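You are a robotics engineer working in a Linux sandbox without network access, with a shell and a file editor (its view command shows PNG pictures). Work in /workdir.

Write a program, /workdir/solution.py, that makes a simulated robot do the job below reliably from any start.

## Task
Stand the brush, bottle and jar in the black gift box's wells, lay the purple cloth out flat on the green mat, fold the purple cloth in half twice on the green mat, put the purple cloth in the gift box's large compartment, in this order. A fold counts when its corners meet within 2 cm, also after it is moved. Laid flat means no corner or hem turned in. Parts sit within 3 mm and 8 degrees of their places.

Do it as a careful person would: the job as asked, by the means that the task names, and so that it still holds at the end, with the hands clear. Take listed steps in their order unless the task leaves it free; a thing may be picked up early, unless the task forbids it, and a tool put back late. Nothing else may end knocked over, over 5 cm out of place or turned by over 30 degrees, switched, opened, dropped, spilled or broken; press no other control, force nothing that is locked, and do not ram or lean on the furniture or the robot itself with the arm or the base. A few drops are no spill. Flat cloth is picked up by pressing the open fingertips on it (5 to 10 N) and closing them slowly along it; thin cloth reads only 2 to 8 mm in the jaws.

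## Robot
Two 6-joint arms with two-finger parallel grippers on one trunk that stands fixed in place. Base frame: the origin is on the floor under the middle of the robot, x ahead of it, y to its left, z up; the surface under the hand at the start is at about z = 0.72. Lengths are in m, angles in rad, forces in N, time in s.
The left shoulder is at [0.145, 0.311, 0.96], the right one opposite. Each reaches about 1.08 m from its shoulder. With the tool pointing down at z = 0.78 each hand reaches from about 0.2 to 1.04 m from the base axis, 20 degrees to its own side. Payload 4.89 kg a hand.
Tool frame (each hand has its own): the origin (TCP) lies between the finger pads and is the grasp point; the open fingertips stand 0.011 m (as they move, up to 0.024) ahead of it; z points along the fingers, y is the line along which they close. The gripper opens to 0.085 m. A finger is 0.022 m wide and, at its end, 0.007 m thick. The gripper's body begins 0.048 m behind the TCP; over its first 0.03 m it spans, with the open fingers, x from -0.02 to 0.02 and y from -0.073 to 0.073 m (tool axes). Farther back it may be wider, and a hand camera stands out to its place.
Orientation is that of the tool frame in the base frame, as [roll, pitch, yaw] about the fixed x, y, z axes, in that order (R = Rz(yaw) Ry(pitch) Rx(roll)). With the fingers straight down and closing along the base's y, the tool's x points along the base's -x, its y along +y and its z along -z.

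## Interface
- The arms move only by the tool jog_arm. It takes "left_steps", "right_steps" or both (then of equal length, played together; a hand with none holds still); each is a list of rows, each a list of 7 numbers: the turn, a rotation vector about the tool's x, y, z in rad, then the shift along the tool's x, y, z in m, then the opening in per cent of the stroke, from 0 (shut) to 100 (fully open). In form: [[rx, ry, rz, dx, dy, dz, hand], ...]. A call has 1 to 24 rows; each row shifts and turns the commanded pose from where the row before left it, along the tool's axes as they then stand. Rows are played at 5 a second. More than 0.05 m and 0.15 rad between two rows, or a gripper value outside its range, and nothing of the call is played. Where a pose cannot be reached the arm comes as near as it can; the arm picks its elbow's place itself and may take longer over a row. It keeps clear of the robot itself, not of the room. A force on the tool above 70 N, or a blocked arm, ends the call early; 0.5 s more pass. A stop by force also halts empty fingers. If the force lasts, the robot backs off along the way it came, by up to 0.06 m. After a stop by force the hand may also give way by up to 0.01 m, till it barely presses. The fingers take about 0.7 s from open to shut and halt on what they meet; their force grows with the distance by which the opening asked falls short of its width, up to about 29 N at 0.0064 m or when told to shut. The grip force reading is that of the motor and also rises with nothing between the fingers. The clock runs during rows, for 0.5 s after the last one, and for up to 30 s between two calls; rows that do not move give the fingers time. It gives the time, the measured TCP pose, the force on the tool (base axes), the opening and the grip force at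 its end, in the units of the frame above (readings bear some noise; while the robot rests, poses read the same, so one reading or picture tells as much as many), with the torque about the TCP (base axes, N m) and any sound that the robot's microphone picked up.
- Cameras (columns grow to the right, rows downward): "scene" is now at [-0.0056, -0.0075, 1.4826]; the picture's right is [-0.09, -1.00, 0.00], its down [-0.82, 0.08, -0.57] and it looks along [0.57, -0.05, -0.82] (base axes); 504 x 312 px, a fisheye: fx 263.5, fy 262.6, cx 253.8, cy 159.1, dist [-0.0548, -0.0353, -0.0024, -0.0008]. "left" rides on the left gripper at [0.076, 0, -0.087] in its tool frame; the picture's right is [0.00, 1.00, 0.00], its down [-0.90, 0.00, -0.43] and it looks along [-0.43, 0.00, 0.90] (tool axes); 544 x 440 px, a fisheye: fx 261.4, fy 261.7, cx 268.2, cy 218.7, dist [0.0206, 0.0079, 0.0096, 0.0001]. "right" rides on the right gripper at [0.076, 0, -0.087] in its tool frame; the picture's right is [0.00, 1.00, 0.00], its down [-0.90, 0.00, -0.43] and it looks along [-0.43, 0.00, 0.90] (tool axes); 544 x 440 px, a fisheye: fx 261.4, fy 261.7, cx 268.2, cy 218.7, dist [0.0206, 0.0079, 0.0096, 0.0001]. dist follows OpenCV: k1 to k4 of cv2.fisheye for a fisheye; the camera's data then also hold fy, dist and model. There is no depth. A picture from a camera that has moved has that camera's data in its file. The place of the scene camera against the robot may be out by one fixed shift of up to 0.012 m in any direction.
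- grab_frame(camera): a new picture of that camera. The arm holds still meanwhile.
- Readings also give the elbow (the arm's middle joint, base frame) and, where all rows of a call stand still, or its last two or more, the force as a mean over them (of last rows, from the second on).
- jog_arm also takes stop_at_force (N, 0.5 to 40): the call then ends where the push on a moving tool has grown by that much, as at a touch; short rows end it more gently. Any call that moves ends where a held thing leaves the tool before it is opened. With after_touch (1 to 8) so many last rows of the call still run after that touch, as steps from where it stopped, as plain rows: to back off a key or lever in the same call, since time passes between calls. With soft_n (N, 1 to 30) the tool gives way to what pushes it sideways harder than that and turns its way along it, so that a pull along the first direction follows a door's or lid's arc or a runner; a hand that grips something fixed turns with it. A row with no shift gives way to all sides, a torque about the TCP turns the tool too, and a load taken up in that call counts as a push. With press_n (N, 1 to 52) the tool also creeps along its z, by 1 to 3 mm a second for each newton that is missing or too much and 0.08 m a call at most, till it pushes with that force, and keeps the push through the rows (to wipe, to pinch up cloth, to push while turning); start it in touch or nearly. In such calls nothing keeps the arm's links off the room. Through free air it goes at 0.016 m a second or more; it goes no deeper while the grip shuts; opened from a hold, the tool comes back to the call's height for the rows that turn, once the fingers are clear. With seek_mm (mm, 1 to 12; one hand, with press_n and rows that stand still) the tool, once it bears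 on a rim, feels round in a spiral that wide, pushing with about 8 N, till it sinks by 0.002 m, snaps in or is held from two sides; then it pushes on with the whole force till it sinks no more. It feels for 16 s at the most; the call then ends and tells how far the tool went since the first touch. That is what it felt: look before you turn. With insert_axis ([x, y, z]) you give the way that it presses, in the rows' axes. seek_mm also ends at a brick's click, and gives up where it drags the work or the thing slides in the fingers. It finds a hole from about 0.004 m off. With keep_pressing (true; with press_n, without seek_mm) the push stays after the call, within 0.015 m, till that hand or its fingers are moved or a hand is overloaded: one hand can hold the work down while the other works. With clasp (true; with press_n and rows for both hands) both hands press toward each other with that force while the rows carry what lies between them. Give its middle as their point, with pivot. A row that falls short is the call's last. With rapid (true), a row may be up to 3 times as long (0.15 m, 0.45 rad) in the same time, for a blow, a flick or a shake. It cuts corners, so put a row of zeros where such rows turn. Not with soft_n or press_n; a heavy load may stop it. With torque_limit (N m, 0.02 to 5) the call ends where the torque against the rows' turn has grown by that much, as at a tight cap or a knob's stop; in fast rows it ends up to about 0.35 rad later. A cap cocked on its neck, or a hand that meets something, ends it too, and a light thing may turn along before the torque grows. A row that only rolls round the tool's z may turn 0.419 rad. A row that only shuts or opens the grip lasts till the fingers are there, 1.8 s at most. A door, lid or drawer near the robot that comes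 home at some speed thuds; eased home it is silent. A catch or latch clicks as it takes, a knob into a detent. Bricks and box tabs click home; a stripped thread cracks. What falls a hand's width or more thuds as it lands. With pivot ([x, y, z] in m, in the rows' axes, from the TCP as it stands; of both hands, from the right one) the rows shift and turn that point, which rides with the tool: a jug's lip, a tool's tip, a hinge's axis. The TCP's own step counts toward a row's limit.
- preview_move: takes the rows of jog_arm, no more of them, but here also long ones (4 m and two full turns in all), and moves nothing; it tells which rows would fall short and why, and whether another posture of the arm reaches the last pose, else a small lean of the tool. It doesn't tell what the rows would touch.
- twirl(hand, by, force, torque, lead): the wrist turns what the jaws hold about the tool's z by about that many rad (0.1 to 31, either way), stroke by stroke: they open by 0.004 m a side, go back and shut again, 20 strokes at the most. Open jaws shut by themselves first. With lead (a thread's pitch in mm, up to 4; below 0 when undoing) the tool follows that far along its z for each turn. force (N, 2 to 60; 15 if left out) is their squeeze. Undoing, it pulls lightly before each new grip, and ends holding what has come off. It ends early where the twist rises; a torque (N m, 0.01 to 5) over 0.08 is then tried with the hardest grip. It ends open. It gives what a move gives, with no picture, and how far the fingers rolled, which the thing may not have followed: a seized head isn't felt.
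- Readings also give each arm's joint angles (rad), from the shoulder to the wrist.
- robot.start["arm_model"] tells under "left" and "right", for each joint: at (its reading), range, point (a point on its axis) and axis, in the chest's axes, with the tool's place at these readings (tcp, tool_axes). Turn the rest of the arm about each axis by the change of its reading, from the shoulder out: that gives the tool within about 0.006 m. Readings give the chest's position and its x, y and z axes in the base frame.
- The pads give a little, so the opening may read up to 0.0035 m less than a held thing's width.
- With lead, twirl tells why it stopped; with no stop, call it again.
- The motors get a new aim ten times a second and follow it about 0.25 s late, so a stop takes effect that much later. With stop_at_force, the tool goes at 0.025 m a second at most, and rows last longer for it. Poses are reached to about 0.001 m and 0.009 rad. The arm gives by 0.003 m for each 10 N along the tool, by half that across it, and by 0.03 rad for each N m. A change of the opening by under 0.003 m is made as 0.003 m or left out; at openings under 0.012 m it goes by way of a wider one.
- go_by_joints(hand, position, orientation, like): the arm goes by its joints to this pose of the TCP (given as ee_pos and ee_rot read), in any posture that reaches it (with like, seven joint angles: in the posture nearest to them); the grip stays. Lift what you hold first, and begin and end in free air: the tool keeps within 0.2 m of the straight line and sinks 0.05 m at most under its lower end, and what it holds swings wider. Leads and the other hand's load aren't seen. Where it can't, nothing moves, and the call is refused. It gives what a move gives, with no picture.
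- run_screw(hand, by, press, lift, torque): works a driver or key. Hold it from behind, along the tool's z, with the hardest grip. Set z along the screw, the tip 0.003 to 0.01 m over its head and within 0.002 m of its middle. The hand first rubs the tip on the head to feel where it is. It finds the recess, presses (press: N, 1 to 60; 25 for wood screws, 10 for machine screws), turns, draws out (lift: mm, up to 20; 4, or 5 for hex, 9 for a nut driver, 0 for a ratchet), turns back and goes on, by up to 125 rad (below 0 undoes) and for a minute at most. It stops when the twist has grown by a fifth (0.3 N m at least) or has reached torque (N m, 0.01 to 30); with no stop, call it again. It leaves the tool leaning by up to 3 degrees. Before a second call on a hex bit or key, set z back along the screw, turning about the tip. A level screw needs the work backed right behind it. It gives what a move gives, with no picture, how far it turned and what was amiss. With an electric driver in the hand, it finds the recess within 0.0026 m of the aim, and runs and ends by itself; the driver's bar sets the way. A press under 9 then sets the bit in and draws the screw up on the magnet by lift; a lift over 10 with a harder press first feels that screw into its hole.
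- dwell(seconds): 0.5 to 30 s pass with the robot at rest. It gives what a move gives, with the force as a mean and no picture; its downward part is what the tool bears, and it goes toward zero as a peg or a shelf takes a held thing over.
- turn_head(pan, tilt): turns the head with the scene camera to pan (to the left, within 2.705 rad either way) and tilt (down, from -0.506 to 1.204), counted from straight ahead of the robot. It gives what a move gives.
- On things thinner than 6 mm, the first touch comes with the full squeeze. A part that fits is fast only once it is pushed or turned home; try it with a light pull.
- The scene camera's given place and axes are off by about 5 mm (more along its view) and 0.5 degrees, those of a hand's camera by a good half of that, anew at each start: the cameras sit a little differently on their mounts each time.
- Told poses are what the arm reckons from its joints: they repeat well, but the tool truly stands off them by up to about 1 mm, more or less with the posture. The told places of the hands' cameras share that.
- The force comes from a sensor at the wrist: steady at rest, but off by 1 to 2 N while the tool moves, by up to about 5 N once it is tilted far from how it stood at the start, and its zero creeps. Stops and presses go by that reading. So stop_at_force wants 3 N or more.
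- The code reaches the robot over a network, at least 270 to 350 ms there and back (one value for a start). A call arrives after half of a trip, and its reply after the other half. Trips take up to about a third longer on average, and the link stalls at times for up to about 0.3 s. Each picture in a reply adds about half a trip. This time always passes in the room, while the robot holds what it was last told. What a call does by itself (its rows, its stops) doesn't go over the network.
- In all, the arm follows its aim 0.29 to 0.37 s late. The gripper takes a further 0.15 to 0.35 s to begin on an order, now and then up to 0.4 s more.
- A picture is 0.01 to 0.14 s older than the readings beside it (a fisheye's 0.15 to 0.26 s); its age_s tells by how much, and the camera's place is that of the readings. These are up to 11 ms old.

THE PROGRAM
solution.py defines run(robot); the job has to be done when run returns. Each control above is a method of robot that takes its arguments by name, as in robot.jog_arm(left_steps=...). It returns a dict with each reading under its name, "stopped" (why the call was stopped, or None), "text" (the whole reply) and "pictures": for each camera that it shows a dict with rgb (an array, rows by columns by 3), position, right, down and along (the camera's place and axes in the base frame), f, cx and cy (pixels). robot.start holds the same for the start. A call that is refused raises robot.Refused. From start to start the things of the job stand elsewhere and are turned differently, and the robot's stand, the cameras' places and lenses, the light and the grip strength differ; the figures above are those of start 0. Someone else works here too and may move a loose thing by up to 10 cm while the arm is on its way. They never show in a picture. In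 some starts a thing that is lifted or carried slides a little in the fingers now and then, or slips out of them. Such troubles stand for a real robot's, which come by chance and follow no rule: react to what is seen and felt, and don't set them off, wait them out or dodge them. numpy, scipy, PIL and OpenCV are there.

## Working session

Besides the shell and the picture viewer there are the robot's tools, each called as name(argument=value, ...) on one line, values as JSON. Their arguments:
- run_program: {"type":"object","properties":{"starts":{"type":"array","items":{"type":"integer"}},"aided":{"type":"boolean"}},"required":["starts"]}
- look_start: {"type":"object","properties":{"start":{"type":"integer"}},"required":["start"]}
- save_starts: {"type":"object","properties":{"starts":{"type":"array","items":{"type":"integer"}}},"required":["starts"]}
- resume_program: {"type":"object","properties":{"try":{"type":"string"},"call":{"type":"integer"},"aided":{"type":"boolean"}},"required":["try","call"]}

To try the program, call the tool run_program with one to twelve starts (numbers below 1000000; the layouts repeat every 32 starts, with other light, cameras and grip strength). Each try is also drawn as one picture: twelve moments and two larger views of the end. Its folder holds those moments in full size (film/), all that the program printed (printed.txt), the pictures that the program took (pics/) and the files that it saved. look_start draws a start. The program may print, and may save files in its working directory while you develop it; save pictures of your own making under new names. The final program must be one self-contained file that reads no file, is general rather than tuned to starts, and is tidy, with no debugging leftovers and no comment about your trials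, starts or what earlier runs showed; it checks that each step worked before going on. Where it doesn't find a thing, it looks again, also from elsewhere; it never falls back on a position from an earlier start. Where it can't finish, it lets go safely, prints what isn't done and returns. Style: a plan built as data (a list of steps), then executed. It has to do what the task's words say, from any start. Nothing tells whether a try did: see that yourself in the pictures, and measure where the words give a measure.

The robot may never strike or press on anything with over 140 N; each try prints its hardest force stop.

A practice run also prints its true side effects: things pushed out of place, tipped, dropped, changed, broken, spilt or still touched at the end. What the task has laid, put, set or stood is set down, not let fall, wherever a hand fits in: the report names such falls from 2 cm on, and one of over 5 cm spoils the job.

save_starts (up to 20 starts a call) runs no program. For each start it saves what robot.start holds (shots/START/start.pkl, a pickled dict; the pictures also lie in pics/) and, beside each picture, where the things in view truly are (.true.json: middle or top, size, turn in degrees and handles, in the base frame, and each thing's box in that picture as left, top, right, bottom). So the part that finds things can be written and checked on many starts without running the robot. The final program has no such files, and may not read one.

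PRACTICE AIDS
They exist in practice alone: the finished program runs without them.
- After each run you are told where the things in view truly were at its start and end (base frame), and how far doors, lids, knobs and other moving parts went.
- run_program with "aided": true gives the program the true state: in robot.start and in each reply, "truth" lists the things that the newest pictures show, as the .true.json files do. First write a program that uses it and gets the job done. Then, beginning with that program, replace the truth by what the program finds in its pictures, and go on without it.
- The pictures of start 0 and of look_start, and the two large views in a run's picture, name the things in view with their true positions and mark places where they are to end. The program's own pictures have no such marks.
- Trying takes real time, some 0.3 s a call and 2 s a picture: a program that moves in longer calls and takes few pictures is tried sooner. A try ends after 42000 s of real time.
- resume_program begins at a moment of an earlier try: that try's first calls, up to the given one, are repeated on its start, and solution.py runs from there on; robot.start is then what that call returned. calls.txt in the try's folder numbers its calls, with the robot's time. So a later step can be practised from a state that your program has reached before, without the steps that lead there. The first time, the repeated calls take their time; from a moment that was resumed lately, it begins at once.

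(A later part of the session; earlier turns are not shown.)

```bash
cd /workdir; cat dev/fold.py dev/sheet.py
```

```text
# ---------------------------------------------------------------- folding and stowing the cloth

class Spoilt(Trouble):
    """The cloth is out of shape, and has to be laid out afresh."""


# A hand has the packet's spine, `hang` from its hems and `aside` of its middle; it is turned so, and tipped by `tip` besides.
Hold = namedtuple("Hold", "hand hang aside turn tip")

# The fingers lead the packet one way to `finish`, on a floor so far above the table; they are turned so, and end tipped by `tip`.
Laying = namedtuple("Laying", "cost lead finish floor turn tip")


class Folder:
    """Folds the flat cloth twice and puts it in the box.

    Lifted by a ridge on the line of the fold, the cloth hangs doubled, and is laid down so. The fingers are
    tipped back as they lay it, for the cloth keeps a sharp bend.
    """

    def __init__(self, hands):
        self.hands, self.room, self.arms = hands, hands.room, hands.arms
        self.folds = []          # the sides of the cloth on which its folds lie
        self.hang = 0.132        # how far the cloth reaches from the fingers that hold its fold
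        self.tip = 0.0           # how far the fingers were tipped as they laid the last fold
        self.outline = None

    def second_fold_cost(self, middle, line):
        """How awkward it is to pinch the cloth, folded once, at both ends of a line; allowing for it to lie a little further off."""
        pinches = [Pinch(middle + 0.012 * unit(middle) + side * 0.05 * line, leftward(line), 0.05) for side in (1, -1)]
        left, right = sorted(pinches, key=lambda pinch: -pinch.place @ leftward(unit(middle)))
        return np.clip(self.hands.best_poses(dict(left=left, right=right))[0] - 0.65, 0, 9)

    def stowing_cost(self, middle, spine, tip):
        """How awkward it is to take the cloth, folded twice, by its spine."""
        ways = self.hands.pinch_poses(self.room.box_hand, Pinch(middle + 0.07 * spine, -spine, 0.04, tip=tip), 0.0, np.zeros(2))
        return min((cost for cost, _ in ways), default=3.0)

    def warping(self, places, height, turns, lead, tip):
        """How ill the arms can hold a ridge over these places, turned and tipped so."""
        turns = {hand: tipped(turn, lead, tip) for hand, turn in turns.items()}
        leg = {hand: self.hands.leaning(hand, xy, height, turns[hand], line=lead) for hand, xy in places.items()}
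        leans = [q[4:] - turns[hand][1:] for hand, q in leg.items()]
        return sum(4 * abs(lean @ leftward(lead)) + 1.5 * max(lean @ lead, 0) for lean in leans) + self.hands.awkward(leg, leftward(lead))

    def best_laying(self, places, turns, width, run, most, sequel):
        """Where the hands are to end as they lay the held cloth down, the way to lead it, their tip, and its middle's place.

        `sequel` tells how well that suits the step that follows.
        """
        room, options, best = self.room, [], (np.inf,)
        between, obstacles = np.mean(list(places.values()), 0), room.obstacles()
        for side, *offset in itertools.product((1, -1), np.linspace(-0.132, 0.132, 12), np.linspace(-0.14, 0.14, 11)):
            lead, spot = side * leftward(unit(places["left"] - between)), room.spot(*offset)
            inside = room.within_mat(spot + [a * SIDE / 4 * lead + b * width / 2 * leftward(lead) for a in (1, -1) for b in (1, -1)])
            free = free_from(obstacles, spot - lead * run / 2, lead, (SIDE / 4 + 0.02 + run / 2, width / 2))
            cost = 25 * max(0.03 - inside, 0) + 200 * max(0.012 - inside, 0) + 40 * max(0.03 - free, 0) + 0.5 * length(spot - room.HANDY * room.out)
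            options += [(cost + 1.5 * (most - tip), lead, tip, spot) for tip in {most, most / 2, 0.0}]
        for cost, lead, tip, spot in sorted(options, key=lambda each: each[0]):
            ends = {hand: xy + spot + lead * (self.hang - SIDE / 4) - between for hand, xy in places.items()}
            for weight, back, height, share in ((0.8, 0.0, 0.003, 1), (0.7, self.hang + run + 0.02, self.hang + 0.03, 0), (0.4, -0.05, 0.03, 1)):
                if cost < best[0] - 0.05:
                    cost += weight * self.warping({hand: xy - back * lead for hand, xy in ends.items()}, height, turns, lead, share * tip)
            cost += sequel(spot, lead, tip) if cost < best[0] - 0.05 else 0.0
            if cost < best[0] - 0.05:
                best = (cost, ends, lead, tip, spot)
        DBG.log("     laying", round(best[0], 2), "lead", best[2], "tip", best[3], "at", best[4])  # dbg
        return best[1:]

    def hem_reaches(self, hand):
        """How far the cloth is seen to reach to either side of the ridge that the hands hold."""
        view, here = self.arms.look(hand), self.hands.fingertips(hand)[:2]
        inward, steps = unit(self.hands.fingertips(OTHER[hand])[:2] - here), np.arange(0.09, 0.175, 0.001)
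        lines = here + np.arange(0, 0.045, 0.005)[:, None, None] * inward
        reaches = []
        for side in (1, -1):
            points = at_height(lines + side * steps[:, None] * leftward(inward), TABLE + 0.004)
            shown = view.shows(points)[:, 25:60].all(1)
            if shown.any():
                reaches.append(steps[0] + 0.001 * np.median((view.sample(purpleness(view), points) > 0).sum(1)[shown]))
        return reaches

    def fold_pinches(self, first, second, insets, opening):
        """Pinches near both ends of a line across the cloth."""
        line = unit(second - first)
        return self.hands.easiest([Pinch(place, leftward(line), opening) for place in (first + insets[0] * line, second - insets[1] * line)])

    def take_fold(self, outline, pinches, how, thickness, slack):
        """Pinch up a ridge on the line of the fold; see that it is thick enough, and that as much cloth lies to either side of it."""
        hands = self.hands
        DBG.log("     take fold", pinches["left"].opening, tuple(how), round(hands.best_poses(pinches)[0], 2))  # dbg
        hands.pinch(pinches, outline, how=how)
        reaches = np.array([reach for hand in HANDS for reach in self.hem_reaches(hand)] or [self.hang])
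        DBG.rel("pinched", self.arms, HANDS, pinches["left"].inward, True); DBG.log("     reaches", (reaches * 1000).round())  # dbg
        thinnest, askew = min(map(self.arms.opening, HANDS)), np.ptp(reaches) > slack or not 0.105 < reaches.mean() < 0.148
        if askew or thinnest < thickness:
            hands.unpinch({hand: pinch.inward for hand, pinch in pinches.items()}, 0.06, 0.0)
            raise Spoilt(f"the ridge is {1000 * thinnest:.1f} mm thick, and the hems lie {np.round(1000 * reaches)} mm from it")
        self.hang = reaches.mean() - 0.002

    def lay_doubled(self, width, run, low, most, sequel):
        """Lift the cloth by the ridge that the hands hold, and lay it on the mat with that fold ahead.

        Its hems are first drawn along for `run`, which takes the slack out of the lower layer.
        """
        arms, hands, hang = self.arms, self.hands, self.hang
        places, turns = {hand: hands.fingertips(hand)[:2] for hand in HANDS}, {hand: arms.pose(hand)[3:] for hand in HANDS}
        ends, lead, tip, hands.seen_at = self.best_laying(places, turns, width, run, most, sequel)
        low = max(0.002, low - 0.007 * np.sin(tip))
        path = [(hang + run + 0.02, hang + 0.03), (hang + run, hang), (hang + 0.55 * run, hang - 0.009, 0.2 * tip),
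                (hang + 0.05 * run, hang - 0.02, 0.5 * tip), (0.65 * hang, 0.55 * hang, 0.9 * tip), (0.043, 0.03, tip),
                (0.022, low + 0.002, tip), (0.0, low, tip)]
        lifted, legs = hands.legs(places, turns, lead, [(0.0, hang + 0.03)], line=lead), hands.legs(ends, turns, lead, path, line=lead)
        hands.carry(lifted + legs[:1], step=0.025, rest=3)
        DBG.rel("hanging", arms, HANDS, lead, True)  # dbg
        hands.carry(legs[1:], step=0.025)
        DBG.rel("carried", arms, HANDS, lead, True); DBG.log("       lean", [(arms.pose(hand)[4:] @ np.c_[lead, leftward(lead)]).round(2) for hand in HANDS], [hands.fingertips(hand).round(4) for hand in HANDS])  # dbg
        self.folds, self.tip = self.folds + [lead], tip

    def look_folded(self, z=TABLE):
        count = len(self.folds)
        self.outline = self.hands.find(0.32 - 0.06 * count, turns=(-1.2, 1.2), z=z + 0.0025 * count)
        DBG.state("folded%d" % count, self.room, self.outline, 0.23 - 0.05 * count); DBG.folded(count, self.folds[-1])  # dbg

    def sizes(self):
        """The folded cloth's size across its last fold and along it."""
        return np.array([length(np.subtract(*self.outline.halving(way))) for way in (self.folds[-1], leftward(self.folds[-1]))])

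    def look_at_half(self):
        """See that the halves of the cloth, folded once, lie on each other."""
        self.look_folded()
        across, along = self.sizes()
        if not (0.135 < across < 0.162 and 0.275 < along < 0.31):
            raise Spoilt("the first fold is askew")

    def untidiness(self):
        """How far the layers of the cloth, folded twice, are seen to be out of line."""
        return max(self.outline.gaps.max(), *np.abs(self.sizes() - 0.1445))

    def expect_tidy(self, within):
        DBG.log("     untidy", round(self.untidiness(), 4), within)  # dbg
        if self.untidiness() > within:
            raise Spoilt("the corners of the purple cloth do not meet")

    def fold_once(self, attempt):
        """Fold the cloth so that its less even corners come to lie underneath, where the next fold hems them in."""
        room, hands = self.room, self.hands
        self.folds, outline = [], hands.find()
        DBG.state("flat", room, outline, 0.18)  # dbg
        if outline.flaw() > (0.013 if attempt else 0.024) or room.within_mat(outline.points) < 0:
            raise Spoilt("the purple cloth no longer lies flat on the mat")
        uneven = outline.gaps + 0.8 * hands.corner_heights(outline)

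        def sequel(middle, lead, tip):
            return self.second_fold_cost(middle, lead) + 60 * (uneven[outline.outward @ lead < 0].max() - uneven.min())
        ways = (room.out, room.left) if attempt < 2 else (room.left, room.out)
        options = [self.fold_pinches(*outline.halving(way), (0.02, 0.02), 0.046) for way in ways]
        self.take_fold(outline, options[hands.best_poses(options[0])[1] is None], Nip(7, 0.026, 0.0045 / (1 + attempt)), 0.0, 0.014)
        self.lay_doubled(SIDE, 0.09, 0.004, 0.68, sequel)
        hands.let_go(HANDS, 0.014, 0.04 * self.folds[0], 0.003)
        self.look_at_half()

    def fold_again(self, attempt):
        hands = self.hands
        if len(self.folds) != 1:
            raise Spoilt("the second fold was broken off")
        if attempt:
            self.look_at_half()
        (hems, spine), ends = self.outline.halving(self.folds[0]), sorted(self.outline.corners, key=lambda corner: corner @ self.folds[0])[2:]
        along = unit(ends[1] - ends[0])
        pinches = self.fold_pinches(hems + along * ((spine - hems) @ along), spine, (0.026, 0.012), 0.045)
        self.take_fold(self.outline, pinches, Nip(12, 0.022, 0.0084), 0.0022, 0.03)
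        self.lay_doubled(SIDE / 2, 0.125, 0.006, 0.6, self.stowing_cost)
        hands.let_go(HANDS, 0.02, 0.004 * self.folds[1])
        self.look_folded()
        self.expect_tidy(0.025)
        DBG.closeup("fold2", hands, self.outline.middle - 0.05 * sum(self.folds), 0.07)  # dbg

    def take_spine(self, hand, attempt):
        """Take the packet by its spine, the outer finger sliding under it; where that keeps failing, from above."""
        arms, hands = self.arms, self.hands
        if attempt:
            self.look_folded()
            self.expect_tidy(0.025)
        hems, edge = self.outline.halving(self.folds[1])
        spine = self.folds[1] = unit(edge - hems)
        inset, tip, how = (0.003, self.tip, Nip(0, 0.0, 0.002)) if attempt < 2 else (0.025, 0.11, Nip(5))
        place = hems + (np.clip(length(edge - hems), 0.144, 0.155) - inset) * spine
        hands.pinch({hand: Pinch(place, -spine, 0.04, 0.02, 0.0, tip)}, self.outline, how=how)
        DBG.rel("pinched3", arms, [hand], spine, True)  # dbg
        if arms.opening(hand) < 0.00255:
            hands.carry([{hand: shifted(arms.pose(hand), z=-0.012)}])
            hands.let_go([hand], 0.02)
            raise Spoilt("the inner layer of the purple cloth does not reach its fold")
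        offset, held = hands.fingertips(hand)[:2] - hems, tipped(arms.pose(hand)[3:], spine, -tip)
        return Hold(hand, offset @ spine, offset @ leftward(spine), held, tip)

    def laying(self, hold, middle, floor, lead, margin, most):
        """The least awkward way to lay the packet with its hems `margin` behind `middle`, and how awkward that is."""
        arms, hands, hand, obstacles, options = self.arms, self.hands, hold.hand, self.room.obstacles(), []
        turn = bearing(lead) - bearing(self.folds[1])
        finish = middle + (hold.hang - margin) * lead + hold.aside * leftward(lead)
        held = np.append(arms.unwound(hand, pose(finish, TABLE, hold.turn[0] + turn))[3], turned(UP * turn)[:2, :2] @ hold.turn[1:])
        first = hands.reaching(hand, finish - 0.18 * lead, 0.16, held, line=lead)
        for tip in np.linspace(0, most, 4):
            last = hands.leaning(hand, finish, floor + 0.005, tipped(held, lead, tip), line=lead)
            free = min(arms.clear_of(hand, shifted(last, z=z), opening, obstacles) for opening, z in ((0.0, 0.0), (0.02, 0.002)))
            askew = [abs((q[4:] - held[1:]) @ leftward(lead)) for q in (first, last)]
            cost = length(first[4:]) + 2 * askew[0] + 3 * askew[1] + max(last[4:] @ lead, -most) + 0.01 * tip + 10 * margin \
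                + 0.2 * abs(held[0] - hold.turn[0]) + 2 * max(arms.twist(hand, last) - 2.5, 0) + 200 * max(0.004 - free, 0)
            options.append(Laying(cost, lead, finish, floor, held, tip))
        return min(options, key=lambda laying: laying.cost)

    def lay_packet(self, hold, laying, path):
        """Let the packet hang, and lay it down along a path of (way still to go, height, share of the tip)."""
        arms, hands, hand, hang, lead = self.arms, self.hands, hold.hand, hold.hang, laying.lead
        DBG.log("     stowing", hand, np.round([laying.cost, laying.tip, hang], 3), lead)  # dbg
        lifted = hands.legs({hand: hands.fingertips(hand)[:2]}, {hand: hold.turn}, self.folds[1],
                            [(0.3 * hang, 0.7 * hang, 0.3 * hold.tip), (0.5 * hang, hang + 0.02), (0.5 * hang, path[0][1])])
        low = 0.007 * (1 - np.sin(laying.tip))
        path = [(back, laying.floor + height, share * laying.tip) for back, height, share in path + [(0.018, low + 0.005, 1.0), (0.0, low, 1.0)]]
        legs = hands.legs({hand: laying.finish}, {hand: laying.turn}, lead, path, line=lead)
        self.folds = [turned(UP * (bearing(lead) - bearing(self.folds[1])))[:2, :2] @ fold for fold in self.folds]
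        try:
            hands.carry(lifted + legs[:1], step=0.025, rest=2)
            DBG.rel("hanging3", arms, [hand], lead, True)  # dbg
            hands.draw_out(legs[1:])
        except Trouble as trouble:
            raise Spoilt(trouble) from None
        DBG.rel("carried3", arms, [hand], lead, True)  # dbg
        hands.seen_at, self.tip = laying.finish - 0.06 * lead, laying.tip
        hands.let_go([hand], max(arms.opening(hand) + 0.011, 0.014), 0.002 * lead, 0.002)
        self.look_folded(TABLE + laying.floor)

    def even_up(self, attempt):
        """Let the packet hang by its spine, which draws its layers level, and lay it on the mat again."""
        for _ in range(2):
            hold = self.take_spine(self.room.handiest(self.outline.middle), attempt)
            laying, hang = self.laying(hold, self.outline.middle, 0.0, self.folds[1], SIDE / 4, 0.6), hold.hang
            self.lay_packet(hold, laying, [(hang + 0.145, hang + 0.04, 0.0), (hang + 0.145, hang + 0.025, 0.0), (hang + 0.125, hang, 0.0),
                                           (hang + 0.07, hang - 0.009, 0.2), (hang + 0.006, hang - 0.02, 0.5), (0.65 * hang, 0.55 * hang, 0.9),
                                           (0.043, 0.03, 1.0)])
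            DBG.closeup("settled", self.hands, self.outline.middle - 0.05 * sum(self.folds), 0.07)  # dbg
            self.expect_tidy(0.025)
            if self.untidiness() < 0.009:
                break
        self.expect_tidy(0.0135)
        if not self.room.within_mat(self.outline.points) > 0:
            raise Spoilt("the folded cloth does not lie on the mat")

    def stow(self, attempt):
        room = self.room
        hand = min(HANDS, key=lambda hand: max(self.arms.stretch(hand, pose(xy, TABLE + 0.05)) for xy in (room.box.place, self.outline.middle)))
        room.find_box(hand)
        hold, home = self.take_spine(hand, attempt), room.box(COMPARTMENT)
        leads = [heading(bearing(room.box.axes[:, 0]) + quarter * np.pi / 2) for quarter in (-1, 0, 1)]
        laying = min((self.laying(hold, home[:2], home[2] - TABLE, lead, margin, 0.45) for lead in leads for margin in (0.069, 0.078)),
                     key=lambda laying: laying.cost)
        hang = hold.hang
        self.lay_packet(hold, laying, [(hang + 0.056, hang + 0.11, 0.0), (hang + 0.056, hang + 0.025, 0.0), (hang + 0.011, hang, 0.3),
                                       (hang - 0.024, 0.75 * hang, 0.7), (0.048, 0.032, 1.0)])
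        DBG.log("off lead/left", ((self.outline.middle - home[:2]) @ np.c_[laying.lead, leftward(laying.lead)] * 1000).round()); DBG.closeup("stowed", self.hands, self.outline.middle - 0.04 * sum(self.folds), 0.125)  # dbg
        self.expect_tidy(0.0135)
        if np.abs((room.box.inverse()(at_height(self.outline.points, home[2])) - COMPARTMENT)[:, :2]).max() > 0.1:
            raise Spoilt("the purple cloth does not lie wholly in the compartment")

# ---------------------------------------------------------------- seeing the cloth

SIDE = 0.287                 # the cloth's edge

Tip = namedtuple("Tip", "place angle inward")


def purpleness(view):
    red, blue, _ = view.tints()
    return np.minimum(red + blue - 0.36, 2 * np.minimum(red + 0.03, blue - 0.15))


class Outline:
    """The cloth's outline from above, anticlockwise in even steps."""

    STEP = 0.002

    def __init__(self, points, cut_off):
        closed = np.vstack([points, points[:1]])
        run = np.append(0, np.cumsum(np.linalg.norm(np.diff(closed, axis=0), axis=1)))
        self.points = np.stack([np.interp(np.arange(0, run[-1], self.STEP), run, column) for column in closed.T], 1)
        shape = (self.points * 1000).astype(np.float32)
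        if cv2.contourArea(shape, oriented=True) < 0:
            self.points = self.points[::-1]
        moments = cv2.moments(shape)
        self.share = moments["m00"] * 1e-6 / SIDE ** 2
        self.centre = np.array([moments["m10"], moments["m01"]]) / moments["m00"] / 1000
        self.cut_off = cut_off
        self.corners = self._fitted_corners()
        self.sides = np.linalg.norm(np.roll(self.corners, -1, 0) - self.corners, axis=1)
        self.middle = self.corners.mean(0)
        self.outward = np.array([unit(corner - self.middle) for corner in self.corners])
        self.points_out = self.points[(self.points @ self.outward.T).argmax(0)]
        self.gaps = ((self.corners - self.points_out) * self.outward).sum(1)
        self.blunt = np.array([self.bluntness(point, way) for point, way in zip(self.points_out, self.outward)])
        self.faults = np.maximum(self.gaps, self.blunt)

    def bluntness(self, tip, outward):
        """How much wider than a true corner the outline is at a tip, as where the corner is turned in."""
        near = self.points[np.linalg.norm(self.points - tip, axis=1) < 0.06]
        reach = near @ outward
        return np.ptp(near[reach > reach.max() - 0.003] @ leftward(outward)) - 0.011

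    def _fitted_corners(self):
        """Where straight lines through the middle parts of the four sides meet."""
        rough, lines = rectangle_round(self.points), []
        for start, end in zip(rough, np.roll(rough, -1, 0)):
            way, span = unit(end - start), length(end - start)
            along, inward = (self.points - start) @ way, (self.points - start) @ leftward(way)
            on_side = (np.abs(along / span - 0.5) < 0.36) & (inward < 0.03)
            if on_side.sum() < 12:
                return rough
            slope, offset = np.polyfit(along[on_side], inward[on_side], 1)
            normal = leftward(way) - np.clip(slope, -0.3, 0.3) * way
            lines.append((normal, normal @ start + offset))
        return np.array([np.linalg.solve([a[0], b[0]], [a[1], b[1]]) for a, b in zip(lines[-1:] + lines, lines)])

    def halving(self, way):
        """The middles of the two sides that `way` crosses, the second further that way."""
        middles = (self.corners + np.roll(self.corners, 1, 0)) / 2
        index = np.argmax([unit(each - self.middle) @ way for each in middles])
        return middles[index - 2], middles[index]

    def warp(self):
        """By how much the outline, but for its corners, falls short of the open cloth's: along a hem or by being askew."""
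        diagonals = np.linalg.norm(self.corners[:2] - self.corners[2:], axis=1)
        return max(SIDE + 0.005 - self.sides.min(), np.ptp(diagonals) / 2 - 0.008)

    def flaw(self):
        return max(self.faults.max(), self.warp())

    def squarish(self):
        return self.share > 0.9 and self.warp() < 0.025

    def beside(self, tip, toward, distance):
        """The edge so far from a tip toward another place, and the way along it."""
        index = np.linalg.norm(self.points - tip, axis=1).argmin()
        steps = np.array([distance - 0.02, distance, distance + 0.02]) / self.STEP
        before, edge, after = min((self.points[(index + (side * steps).astype(int)) % len(self.points)] for side in (1, -1)),
                                  key=lambda points: length(points[2] - toward))
        return edge, unit(after - before)

    def depth(self, points):
        """How far inside the outline each point lies."""
        shape = (self.points * 1000).astype(np.float32)
        return np.array([cv2.pointPolygonTest(shape, tuple(point * 1000), True) for point in points]) / 1000

    def bends(self):
        """Every point of the outline, with the angle that it makes there."""
        ahead, behind = (np.arctan2(*(np.roll(self.points, shift, 0) - self.points).T[::-1]) for shift in (-12, 12))
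        angles = (behind - ahead) % (2 * np.pi)
        return list(map(Tip, self.points, angles, heading(ahead + angles / 2).T))

    def tips(self, bluntest=2.4):
        """The places where the outline comes to a point."""
        bends = self.bends()
        angles = np.array([bend.angle for bend in bends])
        sharpest = ndimage.minimum_filter1d(angles, 18, mode="wrap")
        return [bends[i] for i in np.flatnonzero((angles == sharpest) & (angles < max(bluntest, angles.min() + 0.01)))]

    def shoulders(self, grip):
        """Where cloth that trails from `grip` stands out most to either side of its tail, the wider side first."""
        rays = self.points - grip
        reach = np.linalg.norm(rays, axis=1)
        spread = (reach > 0.65 * reach.max()) * np.arctan2(rays @ leftward(rays[reach.argmax()]), rays @ rays[reach.argmax()])
        return [self.bends()[i] for i in sorted((spread.argmax(), spread.argmin()), key=lambda i: -abs(spread[i]))]

    def hems(self):
        """Pairs of tips that may be the two ends of one hem, each with how much speaks against that."""
        found = []
        for first, second in itertools.permutations(self.tips(2.5), 2):
            way, span = unit(second.place - first.place), length(second.place - first.place)
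            if not 0.72 * SIDE < span < 1.08 * SIDE or leftward(way) @ (self.centre - first.place) < 0:
                continue
            bulge = np.abs(self.depth(np.linspace(first.place, second.place, 12))).max()
            inward = [unit(leftward(way) + way), unit(leftward(way) - way)]
            skew = sum(abs(wrap(bearing(tip.inward) - bearing(ideal))) + 0.5 * abs(tip.angle - 1.65)
                       for tip, ideal in zip((first, second), inward))
            ends = [Tip(tip.place, tip.angle, unit(tip.inward + ideal)) for tip, ideal in zip((first, second), inward)]
            blunt = sum(np.clip(self.bluntness(end.place, -ideal) - 0.004, 0, 0.02) for end, ideal in zip(ends, inward)) * (self.share > 0.7)
            found.append((skew + 25 * bulge + 30 * max(0.0, 0.96 * SIDE - span) + 60 * blunt, ends))
        return found


def cloth_outline(views, near, half=0.4, cell=0.0015, z=TABLE + 0.002):
    """The outline that all the views agree on, or None where they show no cloth."""
    chart = Chart(near, half, cell, z)
    score = np.min([np.where(view.shows(chart.points), view.sample(purpleness(view), chart.points), np.inf) for view in views], 0)
    unseen = np.isinf(score)
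    mask = ndimage.binary_opening(ndimage.binary_closing((score > 0) & ~unseen, iterations=2))
    for points, area in chart.patches(mask)[:1]:
        if area > 0.003:
            columns, rows = chart.cells(points).round().astype(int).T
            cut_off = ndimage.binary_dilation(unseen, iterations=3, border_value=1)[rows, columns].any()
            return Outline(ndimage.gaussian_filter1d(points, 1.0, axis=0, mode="wrap"), bool(cut_off))
    return None
```

```bash
cd /workdir; cat dev/room.py dev/dbg.py dev/e21.py dev/e23.py
```

```text
# ---------------------------------------------------------------- the workplace

def free_from(obstacles, middle, way, half):
    """How far the obstacles keep from an oblong round `middle`, with its first side along `way`."""
    return (np.abs((obstacles[:, :2] - middle) @ np.transpose([way, leftward(way)])) - half).max(1).min()


class Workplace:
    """What is known of the table, and the ways of looking at it."""

    HIGH = TABLE + 0.38      # over everything on and beside the table
    LOW = TABLE + 0.14       # over everything on the box's board
    HANDY = 0.55             # how far ahead of the robot both hands work best
    TABLE_END = 0.745        # from the mat's middle, past the box; tall furniture stands beyond
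    PATIENCE = 3000          # the time after which the cloth is not laid out any more

    def __init__(self, robot):
        self.arms = Arms(robot)
        self.mat = self.box = self.board = self.box_hand = None
        self.parts, self.filled = {}, set()
        self.dice = np.random.default_rng(0)

    @property
    def middle(self):
        """How far out from the mat's middle both hands work best."""
        return self.HANDY - self.mat @ self.out

    def has_time(self):
        return self.arms.readings["t"] < self.PATIENCE

    def report(self, news):
        print(f"{self.arms.readings['t']:5.0f} s  {news}")

    def spot(self, out, along):
        """The place so far out from the mat's middle, and so far along toward the box."""
        return self.mat + out * self.out + along * self.to_box

    def parking(self, hand):
        """Where a hand waits: high up before its shoulder, and well aside of the mat."""
        aside = self.arms.shoulder[hand][1]
        if self.box_hand:
            aside = max(aside, self.spot(self.middle, 0.5 if hand == self.box_hand else -0.45)[1], key=lambda y: y * aside)
        return pose((0.5, aside), self.HIGH + 0.08)

    def route(self, hand, q, aside):
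        """A way to q over everything on the table; it rises and sinks so far `aside`, toward the arm's own side."""
        arms, now = self.arms, self.arms.pose(hand)
        z = max(q[2], self.HIGH if length(now[:2] - q[:2]) > 0.33 or now[2] > self.HIGH else self.LOW)
        if not aside:
            return [arms.drawn_in(hand, arms.raised(hand, z)), arms.drawn_in(hand, shifted(q, z=z - q[2])), q]
        side = np.array([0.0, np.copysign(aside, arms.shoulder[hand][1])])
        ends = [shifted(each, z=max(self.LOW - each[2], 0.0)) for each in (now, q)]
        first, last = (shifted(each, side * (each[2] < self.HIGH)) for each in ends)
        over = [arms.drawn_in(hand, shifted(each, z=max(z - each[2], 0.0))) for each in (first, last)]
        return [ends[0], first, *over, last, ends[1], q]

    def best_routes(self, *choices):
        """The routes, to one of these choices of {hand: pose}, that keep the arms well apart with the least detour."""
        options = []
        for aside, poses in itertools.product((0.0, 0.12, 0.22), choices):
            routes = {hand: self.route(hand, q, aside) for hand, q in poses.items()}
            options.append((min(self.arms.least_gap(routes), 0.025) - 0.04 * aside, routes))
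            if options[-1][0] > 0.02:
                break
        return max(options, key=lambda each: each[0])[1]

    def bring(self, poses, grip=None, staying=()):
        """Take hands to their poses, clear of each other; park any other that is not `staying`."""
        arms, parked = self.arms, {hand: self.parking(hand) for hand in HANDS if hand not in staying}
        parkers = {hand: q for hand, q in parked.items() if hand not in poses and length(arms.pose(hand) - q) > 0.03}
        if parkers and poses and arms.least_gap({hand: self.route(hand, q, 0.0) for hand, q in {**poses, **parkers}.items()}) < 0.03:
            arms.move(self.best_routes(parkers, parked), rest=2)
            parkers = {}
        if poses or parkers:
            arms.move(self.best_routes({**poses, **parkers}), None if grip is None else dict.fromkeys(poses, grip), rest=2)

    def park(self):
        """Take both hands out of the way; one after the other where they hinder each other."""
        arms = self.arms
        try:
            return self.bring({})
        except Stuck:
            pass
        for aside in (0.22, 0.0, 0.12):
            for hand in sorted(HANDS, key=lambda hand: arms.place(hand)[0]):
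                with contextlib.suppress(Trouble):
                    arms.move({hand: self.route(hand, self.parking(hand), aside)})

    def crowding(self, hand, q):
        """How deep the arm would come into the room beside the table, or into the other arm's, with the hand at q."""
        points = self.arms.links(hand, q)
        beyond = (points[:, :2] - self.mat) @ self.to_box - self.TABLE_END + 0.08
        return max(0.0, np.minimum(beyond, self.HIGH - points[:, 2]).max(), 0.38 - length(q[:2] - self.arms.shoulder[OTHER[hand]][:2]))

    def handiest(self, xy):
        """The hand that works at xy with the least strain."""
        def strain(hand):
            q = pose(xy, TABLE + 0.05)
            return self.arms.stretch(hand, q) + 1.5 * self.crowding(hand, self.arms.within_reach(hand, q))
        return min(HANDS, key=strain)

    def views_of(self, hand, xy, z, turns):
        """Pictures with the hand above xy and its wrist turned several ways."""
        arms = self.arms
        ahead = arms.azimuth(hand, xy)
        turns = sorted(turns, reverse=bool(arms.pose(hand)[3] > ahead))
        views = []
        for turn in turns:
            self.bring({hand: pose(xy, z, ahead + turn)}, arms.grip[hand] if arms.squeeze(hand) > 3 else STROKE)
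            views.append(arms.look(hand))
        return views

    def head_views(self, pans=(0.45, -0.45, 0.0), tilt=0.92):
        self.park()
        views = []
        for pan in pans:
            self.arms.call("turn_head", pan=pan, tilt=tilt)
            views.append(self.arms.look("scene"))
        return views

    def survey(self, attempt):
        """Find the mat, the box and its board with the head's camera."""
        views = self.head_views(np.array([0.45, -0.45, 0.0]) * (1 + 0.5 * attempt), 0.92 + 0.15 * (-1) ** attempt * attempt)
        corners = mat_corners(views)
        if corners is None:
            raise Trouble("the green mat is not in sight")
        self.mat = corners.mean(0)
        score, self.box = max((box_roughly(view, self.mat, 0.6) for view in views), key=lambda found: found[0])
        if score < 0.5:
            raise Trouble("the gift box is not in sight")
        self.board = board_edge(views, self.box.place)
        ways = [unit(side) for side in corners - np.roll(corners, 1, 0)]
        self.to_box = max(ways, key=lambda way: way @ (self.box.place[:2] - self.mat))
        self.out = max(leftward(self.to_box), -leftward(self.to_box), key=lambda way: way[0])
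        self.left = leftward(self.out)
        self.box_hand = "left" if self.to_box @ self.left > 0 else "right"
        DBG.log("mat", self.mat, "out", self.out, "box", score, self.box.place)  # dbg

    def calibrate(self, attempt):
        """Measure how each hand's camera sits on its mount, and its colour cast, from views of the mat; then the mat."""
        arms, corrected = self.arms, []
        for hand in HANDS:
            offset = self.mat - arms.shoulder[hand][:2]
            centre = self.mat - unit(offset) * np.clip(length(offset) - 0.65, -0.06, 0.12)
            arms.mount[hand], arms.tinge[hand], views = np.zeros(6), (0.0, 0.0), []
            for turn, aside, height in ((-2.0, 0.07, 0.28), (0.0, -0.07, 0.28), (2.0, 0.07, 0.28), (2.2, -0.05, 0.14),
                                        (0.7, 0.06, 0.14), (-0.7, -0.06, 0.14), (-2.2, 0.0, 0.14)):
                xy = centre + aside * leftward(unit(offset))
                views += self.views_of(hand, xy, TABLE + height + 0.01 * attempt, [turn])
            error = mount_error(views, centre)
            DBG.log("mount", hand, error * 1000)  # dbg
            if length(error[:3]) > 0.016 or length(error[3:]) > 0.035:
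                raise Trouble(f"the {hand} camera's views of the mat do not agree")
            arms.mount[hand], arms.tinge[hand] = error, colour_cast(views)
            DBG.log("tinge", np.round(arms.tinge[hand], 2))  # dbg
            corrected += [view.remounted(error) for view in views[:3]]
        corners = mat_corners(corrected)
        if corners is not None and length(corners.mean(0) - self.mat) < 0.03:
            self.mat = corners.mean(0)

    def spot_box(self, hand, attempt):
        """Roughly where the box has gone, as seen from high above it or else by the head."""
        views = self.head_views() if attempt % 2 else self.views_of(hand, self.box.place[:2], self.HIGH, [0.75 * attempt])
        score, box = max((box_roughly(view, self.box.place, 0.17) for view in views), key=lambda found: found[0])
        DBG.log("spot box", score, box.place)  # dbg
        return box if score > 0.4 else self.box

    def find_box(self, hand):
        """Measure where the box stands now, looking wider for it if it has gone from its place."""
        guess = self.box
        for attempt in range(4):
            views = self.views_of(hand, guess((0.09, 0.0, 0.0))[:2], self.LOW + 0.01, (-1.57, 0.0, 1.57))
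            box, share = box_nearby(views, guess, self.filled)
            DBG.box(box, share)  # dbg
            if share > 0.55 and length(box.place - guess.place) < 0.03:
                for part in PARTS:
                    if part.well in self.filled:
                        self.parts[part.name] = box * self.box.inverse() * self.parts[part.name]
                self.box = box
                return views
            guess = box if share > 0.55 else self.spot_box(hand, attempt)
        raise Trouble("the gift box could not be measured")

    def find_part(self, part):
        """Find roughly where a part is, with ever wider looks."""
        known = self.parts.get(part.name)
        centre = self.box.place[:2] if known is None else known.place[:2]
        away = unit(centre - self.arms.shoulder[self.handiest(centre)][:2])
        for xy in (centre, centre + 0.15 * away, (centre + self.mat) / 2, centre - 0.15 * away):
            views = self.views_of(self.handiest(xy), xy, self.HIGH - 0.03, (-2.0, 0.0, 2.0))
            for each in PARTS:
                if each is part or each.name not in self.parts:
                    frame, overlap = spot_part(each, views, xy, 0.42)
                    DBG.part("spot", each, frame, overlap)  # dbg
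                    if overlap > 0.45:
                        self.parts[each.name] = frame
                    elif each is part:
                        self.parts.pop(part.name, None)
            if part.name in self.parts:
                return
        raise Trouble(f"the {part.name} is not in sight")

    def measure_part(self, part, hand):
        """Measure a part from close by; False if it is not near where it was last seen."""
        for _ in range(3):
            xy = self.parts[part.name](UP * part.height / 2)[:2]
            views = self.views_of(hand, xy, self.LOW, (-1.57, 0.0, 1.57))
            frame, overlap = spot_part(part, views, xy, 0.14)
            if overlap > 0.45:
                frame, overlap = part_closely(part, views, frame, (1.5, 0.8))
            DBG.part("measure", part, frame, overlap)  # dbg
            if overlap <= 0.45:
                return False
            self.parts[part.name] = frame
            if length(frame(UP * part.height / 2)[:2] - xy) < 0.025 and overlap > 0.58:
                return True
        return False

    def floor(self, xy):
        """How far above the table the fingertips would come to bear at xy."""
        inside = (np.abs(self.box.inverse()(at_height(xy, TABLE))[:2]) < BOX[:2] / 2).all()
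        return self.box(COMPARTMENT)[2] - TABLE if inside else 0.0

    def obstacles(self, but=None):
        """Points on the box, the parts and the board; for work on a part, without that part and the board."""
        rim = oblong(BOX[:2] - BOX_WALL, 0.004)[0]
        clouds = [self.box(at_height(rim, z)) for z in (BOX[2], BOX[2] - 0.012)] + [self.board] * (but is None)
        for part in PARTS:
            if part is not but and part.name in self.parts:
                points = np.vstack([piece.points for piece in part.pieces])
                if not part.round:
                    points = at_height(oblong((part.width, 0.1), 0.005)[0], part.height)
                clouds.append(self.parts[part.name](points))
        return np.vstack(clouds)

    def within_mat(self, points):
        """How far the points keep within the mat's edges."""
        return (MAT / 2 - np.abs((points - self.mat) @ np.transpose([self.out, self.to_box]))).min()

import time, os, pickle, traceback
class _Dbg:
    def __init__(self):
        self.f = open('log.txt', 'w'); self.n = 0; self.arms = None; self.truth = {}; self.t0 = time.time(); self.views = 0
        os.makedirs('d', exist_ok=True)
    def now(self):
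        return self.arms.readings['t'] if self.arms else 0
    def log(self, *a):
        with np.printoptions(precision=4, suppress=True, linewidth=200):
            print('%6.1f' % self.now(), *a, file=self.f, flush=True)
    def note(self, r):
        for t in r.get('truth') or []:
            self.truth[t['name']] = t
    def saw(self, arms, cam, view):
        self.arms = arms; self.note(arms.readings); self.views += 1
        view.id = self.views; view.cam = cam; self.last = view
        pickle.dump(dict(view={k: v for k, v in view.__dict__.items()}, truth=dict(self.truth), readings={k: v for k, v in arms.readings.items() if k not in ('pictures', 'truth', 'text', 'arm_model')}), open('d/v%03d.pkl' % self.views, 'wb'))
    def corners(self):
        t = self.truth.get('purple cloth')
        return None if t is None else np.array(t['own_corners'])
    def cloth(self, tag):
        t = self.truth.get('purple cloth')
        if t:
            c = np.array(t['own_corners'])
            self.log(tag, 'TRUE open', t['lies_open'], 'top', t['top_z'], 'sides', np.linalg.norm(c - np.roll(c, -1, 0), axis=1).round(3), t['own_corners'], {k: v for k, v in t.items() if k not in ('name','centre','corners','own_corners','lies_open','top_z','box')})
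    def pic(self, tag, view, centre, half=0.27, marks=(), outline=None, z=0.722, size=360):
        ch = Chart(centre, half, 2 * half / size, z)
        im = view.sample(view.rgb, ch.points).copy()
        P = lambda p: tuple(int(round(x)) for x in ch.cells(p[:2]))
        if outline is not None:
            for p in outline[::3]: cv2.circle(im, P(p), 0, (255, 255, 255), -1)
        c = self.corners()
        if c is not None:
            for p in c: cv2.circle(im, P(p), 4, (255, 255, 0), 1)
        for p in marks: cv2.drawMarker(im, P(p), (255, 0, 0), cv2.MARKER_CROSS, 9, 1)
        im = np.ascontiguousarray(im.transpose(1, 0, 2)[::-1, ::-1])
        self.save(tag, im)
    def save(self, tag, im):
        self.n += 1
        cv2.imwrite('d/%03d_%s.png' % (self.n, tag), im[..., ::-1])
    NAMES = {'brush': 'velvet brush', 'bottle': 'cleaner bottle', 'jar': 'stylus gel jar'}
    def box(self, box, share):
        t = self.truth.get('black gift box')
        self.log('box', round(share, 2), t and ((box.place - t['centre'] + UP * 0.015) * 1000).round(1), t and round(np.degrees(wrap(bearing(box.axes[:, 0]) - np.radians(t['yaw']))), 1), 'tilt', round(np.degrees(box.tilt()), 1))
    def part(self, tag, part, frame, overlap):
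        t = self.truth.get(self.NAMES[part.name])
        self.log(tag, part.name, round(overlap, 2), frame and t and ((frame(UP * part.height / 2) - t['centre']) * 1000).round(1), frame and round(np.degrees(frame.tilt())), t and t['tilt'])
    def inhand(self, tag, fitter, part, hand, held):
        v = fitter.arms.look(hand); t = self.truth.get(self.NAMES[part.name]); tool = fitter.arms.frame(hand)
        want = tool * held.inverse(); f, o = part_closely(part, [v], want, (3, 1.5, 0.8)); m = UP * part.height / 2
        self.log('  inhand', tag, 'v', v.id, 'true', t and ((t['centre'] - want(m)) @ tool.axes * 1000).round(1), t and t['tilt'], 'seen', ((f(m) - want(m)) @ tool.axes * 1000).round(1), round(o, 2), 'open', fitter.arms.opening(hand))
        self.save(tag + part.name, v.rgb[100:380, 130:410])
    def seat(self, part):
        t, b = self.truth.get(self.NAMES[part.name]), self.truth.get('black gift box')
        if t and b:
            self.log('  TRUE seat', part.name, ((np.array(t['centre']) - b['centre'] + UP * (0.015 - part.height / 2)) @ turned(UP * np.radians(b['yaw'])) * 1000).round(1), 'tilt', t['tilt'], 'box', b['centre'], b['yaw'])
    def state(self, tag, room, outline=None, half=0.22, marks=()):
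        """true corners in the table's frame (out, to_box, height), mm"""
        t = self.truth.get('purple cloth')
        if t:
            c = np.array(t['own_corners']); r = np.c_[(c[:, :2] - room.mat) @ room.out, (c[:, :2] - room.mat) @ room.to_box, c[:, 2] - TABLE]
            self.log(tag, 'v', self.views, 'open', t['lies_open'], 'top', round((t['top_z'] - TABLE) * 1000), 'sides', (np.linalg.norm(c - np.roll(c, -1, 0), axis=1) * 1000).round().astype(int), 'dg', (np.linalg.norm(c[:2] - c[2:], axis=1) * 1000).round().astype(int), (r * 1000).round().astype(int).tolist())
        if outline is not None:
            self.log('     seen', round(outline.share, 2), (outline.sides * 1000).round().astype(int), 'gaps', (outline.gaps * 1000).round().astype(int), (outline.faults * 1000).round().astype(int), 'flaw', round(outline.flaw() * 1000, 1))
            self.pic(tag, self.last, outline.centre, half, marks, None)
    def heights(self, outline, heights):
        c = self.corners()
        if c is None: return
        c = c[[np.linalg.norm(c[:, :2] - p, axis=1).argmin() for p in outline.corners]]
        self.log('     heights v', self.views, (heights * 1000).round(), 'true', ((c[:, 2] - TABLE) * 1000).round(), 'gaps', (outline.gaps * 1000).round(), 'true', (((outline.corners - c[:, :2]) * outline.outward).sum(1) * 1000).round())
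    def held(self, tag, arms, hands, way, pic=False):
        """true corners against the fingertips (along way, leftward, up), mm"""
        self.truth.pop('purple cloth', None); v = arms.look(hands[0])
        if self.corners() is None: arms.look('scene')
        c = self.corners()
        if c is None: return
        for h in hands:
            d = c - arms.frame(h)(UP * 0.024); near = np.argsort(np.linalg.norm(d, axis=1))[:2 if len(hands) == 2 else 4]
            self.log('    ', tag, h, 'opening', arms.opening(h), (np.c_[d[near, :2] @ way, d[near, :2] @ leftward(way), d[near, 2]] * 1000).round().astype(int).tolist())
        if pic: self.save(tag, v.rgb[60:400, 100:440])
    def rel(self, tag, arms, hands, way, pic=False):
        """all true corners against the middle of the fingertips (along way, leftward, up), mm"""
        self.truth.pop('purple cloth', None); v = arms.look(hands[0])
        if self.corners() is None: arms.look('scene')
        c = self.corners()
        if c is None: return
        d = c - np.mean([arms.frame(h)(UP * 0.024) for h in hands], 0)
        self.log('    ', tag, 'v', v.id, [arms.opening(h) for h in hands], (np.c_[d[:, :2] @ way, d[:, :2] @ leftward(way), d[:, 2]] * 1000).round().astype(int).tolist())
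        if pic: self.save(tag, v.rgb[20:420, 40:504])
    first = 0.0; packet = False
    def closeup(self, tag, hands, xy, height):
        hands.watch(hands.room.handiest(xy), xy, height, (-1.3, 1.3)); self.log('     closeup', tag, 'v', self.views)
    def folded(self, times, way):
        c = self.corners()
        if c is None: return 0.0
        R = np.c_[way, leftward(way)]
        if times == 1:
            pairs = min(([(0, 1), (3, 2)], [(0, 3), (1, 2)]), key=lambda ps: sum(length(c[a] - c[b]) for a, b in ps))
            self.log('FOLDED1', [(round(length(c[a] - c[b]) * 1000), (np.append((c[a] - c[b])[:2] @ R, (c[a] - c[b])[2]) * 1000).round().astype(int).tolist()) for a, b in pairs])
            return max(length(c[a] - c[b]) for a, b in pairs)
        else:
            self.log('FOLDED2', round(np.linalg.norm(c[:, None] - c, axis=2).max() * 1000), (np.c_[(c - c.mean(0))[:, :2] @ R, c[:, 2] - TABLE] * 1000).round().astype(int).tolist())
DBG = _Dbg()
START = int(os.getcwd().split('start')[-1]) if 'start' in os.getcwd() else 0


ORDER = [160, 162, 165, 166, 167, 169, 171, 173, 176, 179, 186, 189]
K = ORDER.index(START) if START in ORDER else 0
Workplace.has_time = lambda self: time.time() - DBG.t0 < 6000
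V = {}


def variant(k):
    return {}


def lay_variant(name, hang):
    long = [(hang + 0.145, hang + 0.04, 0.0), (hang + 0.145, hang + 0.025, 0.0), (hang + 0.125, hang, 0.0), (hang + 0.07, hang - 0.009, 0.2),
            (hang + 0.006, hang - 0.02, 0.5), (0.65 * hang, 0.55 * hang, 0.9), (0.043, 0.03, 1.0)]
    short = [(hang + 0.056, hang + 0.04, 0.0), (hang + 0.056, hang + 0.025, 0.0), (hang + 0.011, hang, 0.3), (hang - 0.024, 0.75 * hang, 0.7), (0.048, 0.032, 1.0)]
    early = [(hang + 0.1, hang + 0.04, 0.0), (hang + 0.09, hang + 0.025, 1.0), (hang + 0.06, hang, 1.0), (hang + 0.006, hang - 0.02, 1.0), (0.65 * hang, 0.55 * hang, 1.0), (0.043, 0.03, 1.0)]
    low = [(hang + 0.145, hang + 0.04, 0.0), (hang + 0.145, hang + 0.025, 0.0), (hang + 0.11, hang, 0.3), (hang + 0.075, 0.75 * hang, 0.7), (0.145, 0.032, 1.0), (0.118, 0.011, 1.0)]
    return dict(A=(long, 0.6), B=(short, 0.45), C=(short, 0.6), D=(low, 0.6), E=(early, 0.6), F=(short, 0.6))[name]


def lays(F, attempt):
    room, hands = F.room, F.hands
    middle = F.outline.middle
    order = ["ABCDEF", "BDFACE", "CFEBAD", "DAECFB", "ECBFDA", "FEDCBA"][K % 6]
    for name in (order[k // 2 % 6] if K < 6 else order[k % 6] for k in range(24)):
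        if time.time() - DBG.t0 > 7400:
            raise SystemExit
        try:
            if name == "F":
                F.tip = 0.3
            hold = F.take_spine(room.handiest(F.outline.middle), 0)
            path, most = lay_variant(name, hold.hang)
            laying = F.laying(hold, middle, 0.0, F.folds[1], SIDE / 4, most)
            F.lay_packet(hold, laying, path)
            DBG.log("LAID", name, round(laying.tip, 2), round(F.untidiness(), 4))
            if F.untidiness() > 0.03:
                raise Spoilt("ruined")
        except Trouble as t:
            DBG.log("LAY FAILED", name, t)
            DBG.spreader.put_down()
            F.look_folded()
            if F.untidiness() > 0.02 or "inner layer" in str(t) and getattr(F, "thin", 0) >= 1:
                F.thin = 0
                raise Spoilt("ruined")
            F.thin = getattr(F, "thin", 0) + ("inner layer" in str(t))
    raise SystemExit


def run(robot):
    try:
        room = Workplace(robot)
        DBG.arms = room.arms; DBG.note(robot.start)
        plan = make_plan(room)
        DBG.spreader = plan[-3].put_down.__self__
        plan[-3] = plan[-3]._replace(action=functools.partial(lays, DBG.folder))
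        DBG.log("undone", carry_out(plan, room))
    except (Trouble, SystemExit) as t:
        DBG.log('END', t)
    except Exception:
        DBG.log(traceback.format_exc()); print('crash')
    DBG.log('real', time.time() - DBG.t0)

V = {}


def run(robot):
    try:
        room = Workplace(robot)
        DBG.arms = arms = room.arms
        room.park(); rng = np.random.default_rng(START); data = []
        while len(data) < 260:
            far = rng.random() < 0.6
            c = np.array([rng.uniform(0.5, 0.85), rng.uniform(-0.45, -0.1)]) if far else np.array([rng.uniform(0.38, 0.7), rng.uniform(-0.15, 0.2)])
            d = heading(rng.uniform(-0.3, np.pi + 0.3)) * rng.uniform(0.03, 0.14); z = rng.choice([0.75, 0.8, 0.87, 0.95, 1.05, 1.1])
            end = {}
            for h, s in zip(HANDS, (1, -1)):
                xy = c + s * d
                end[h] = pose(xy, z if rng.random() < 0.7 else rng.uniform(0.75, 1.1), arms.azimuth(h, xy) + rng.uniform(-2.6, 2.6), rng.normal(size=2) * 0.12 * (rng.random() < 0.4))
            line = [{h: arms.within_reach(h, shifted(end[h], (0, s * k))) for h, s in zip(HANDS, (1, -1))} for k in np.linspace(0.3, -0.06, 61)]
            gaps = np.array([arms.apart(p) for p in line])
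            if gaps[0] < 0.1 or gaps.min() > 0.0: continue
            first = int(np.argmax(gaps < 0.085)); line = line[first:first + 20]
            now = {h: arms.pose(h) for h in HANDS}
            out = {h: arms.within_reach(h, shifted(line[0][h], (0, s * 0.2))) for h, s in zip(HANDS, (1, -1))}
            seq = [{h: now[h] + (out[h] - now[h]) * k for h in HANDS} for k in (1 / 3, 2 / 3, 1)] + line
            rows = {}
            for h in HANDS:
                before, rows[h + "_steps"] = arms.frame(h), []
                for p in seq:
                    step = before.inverse() * frame_of(p[h]); before = frame_of(p[h])
                    rows[h + "_steps"].append([*Rotation.from_matrix(step.axes).as_rotvec(), *step.place, 50])
            try:
                r = robot.preview_move(**rows)
            except robot.Refused as e:
                DBG.log("refused", e); data.append(None); continue
            data.append((seq, r["text"]))
        pickle.dump(data, open("guard.pkl", "wb"))
    except Exception:
        DBG.log(traceback.format_exc()); print('crash')
```

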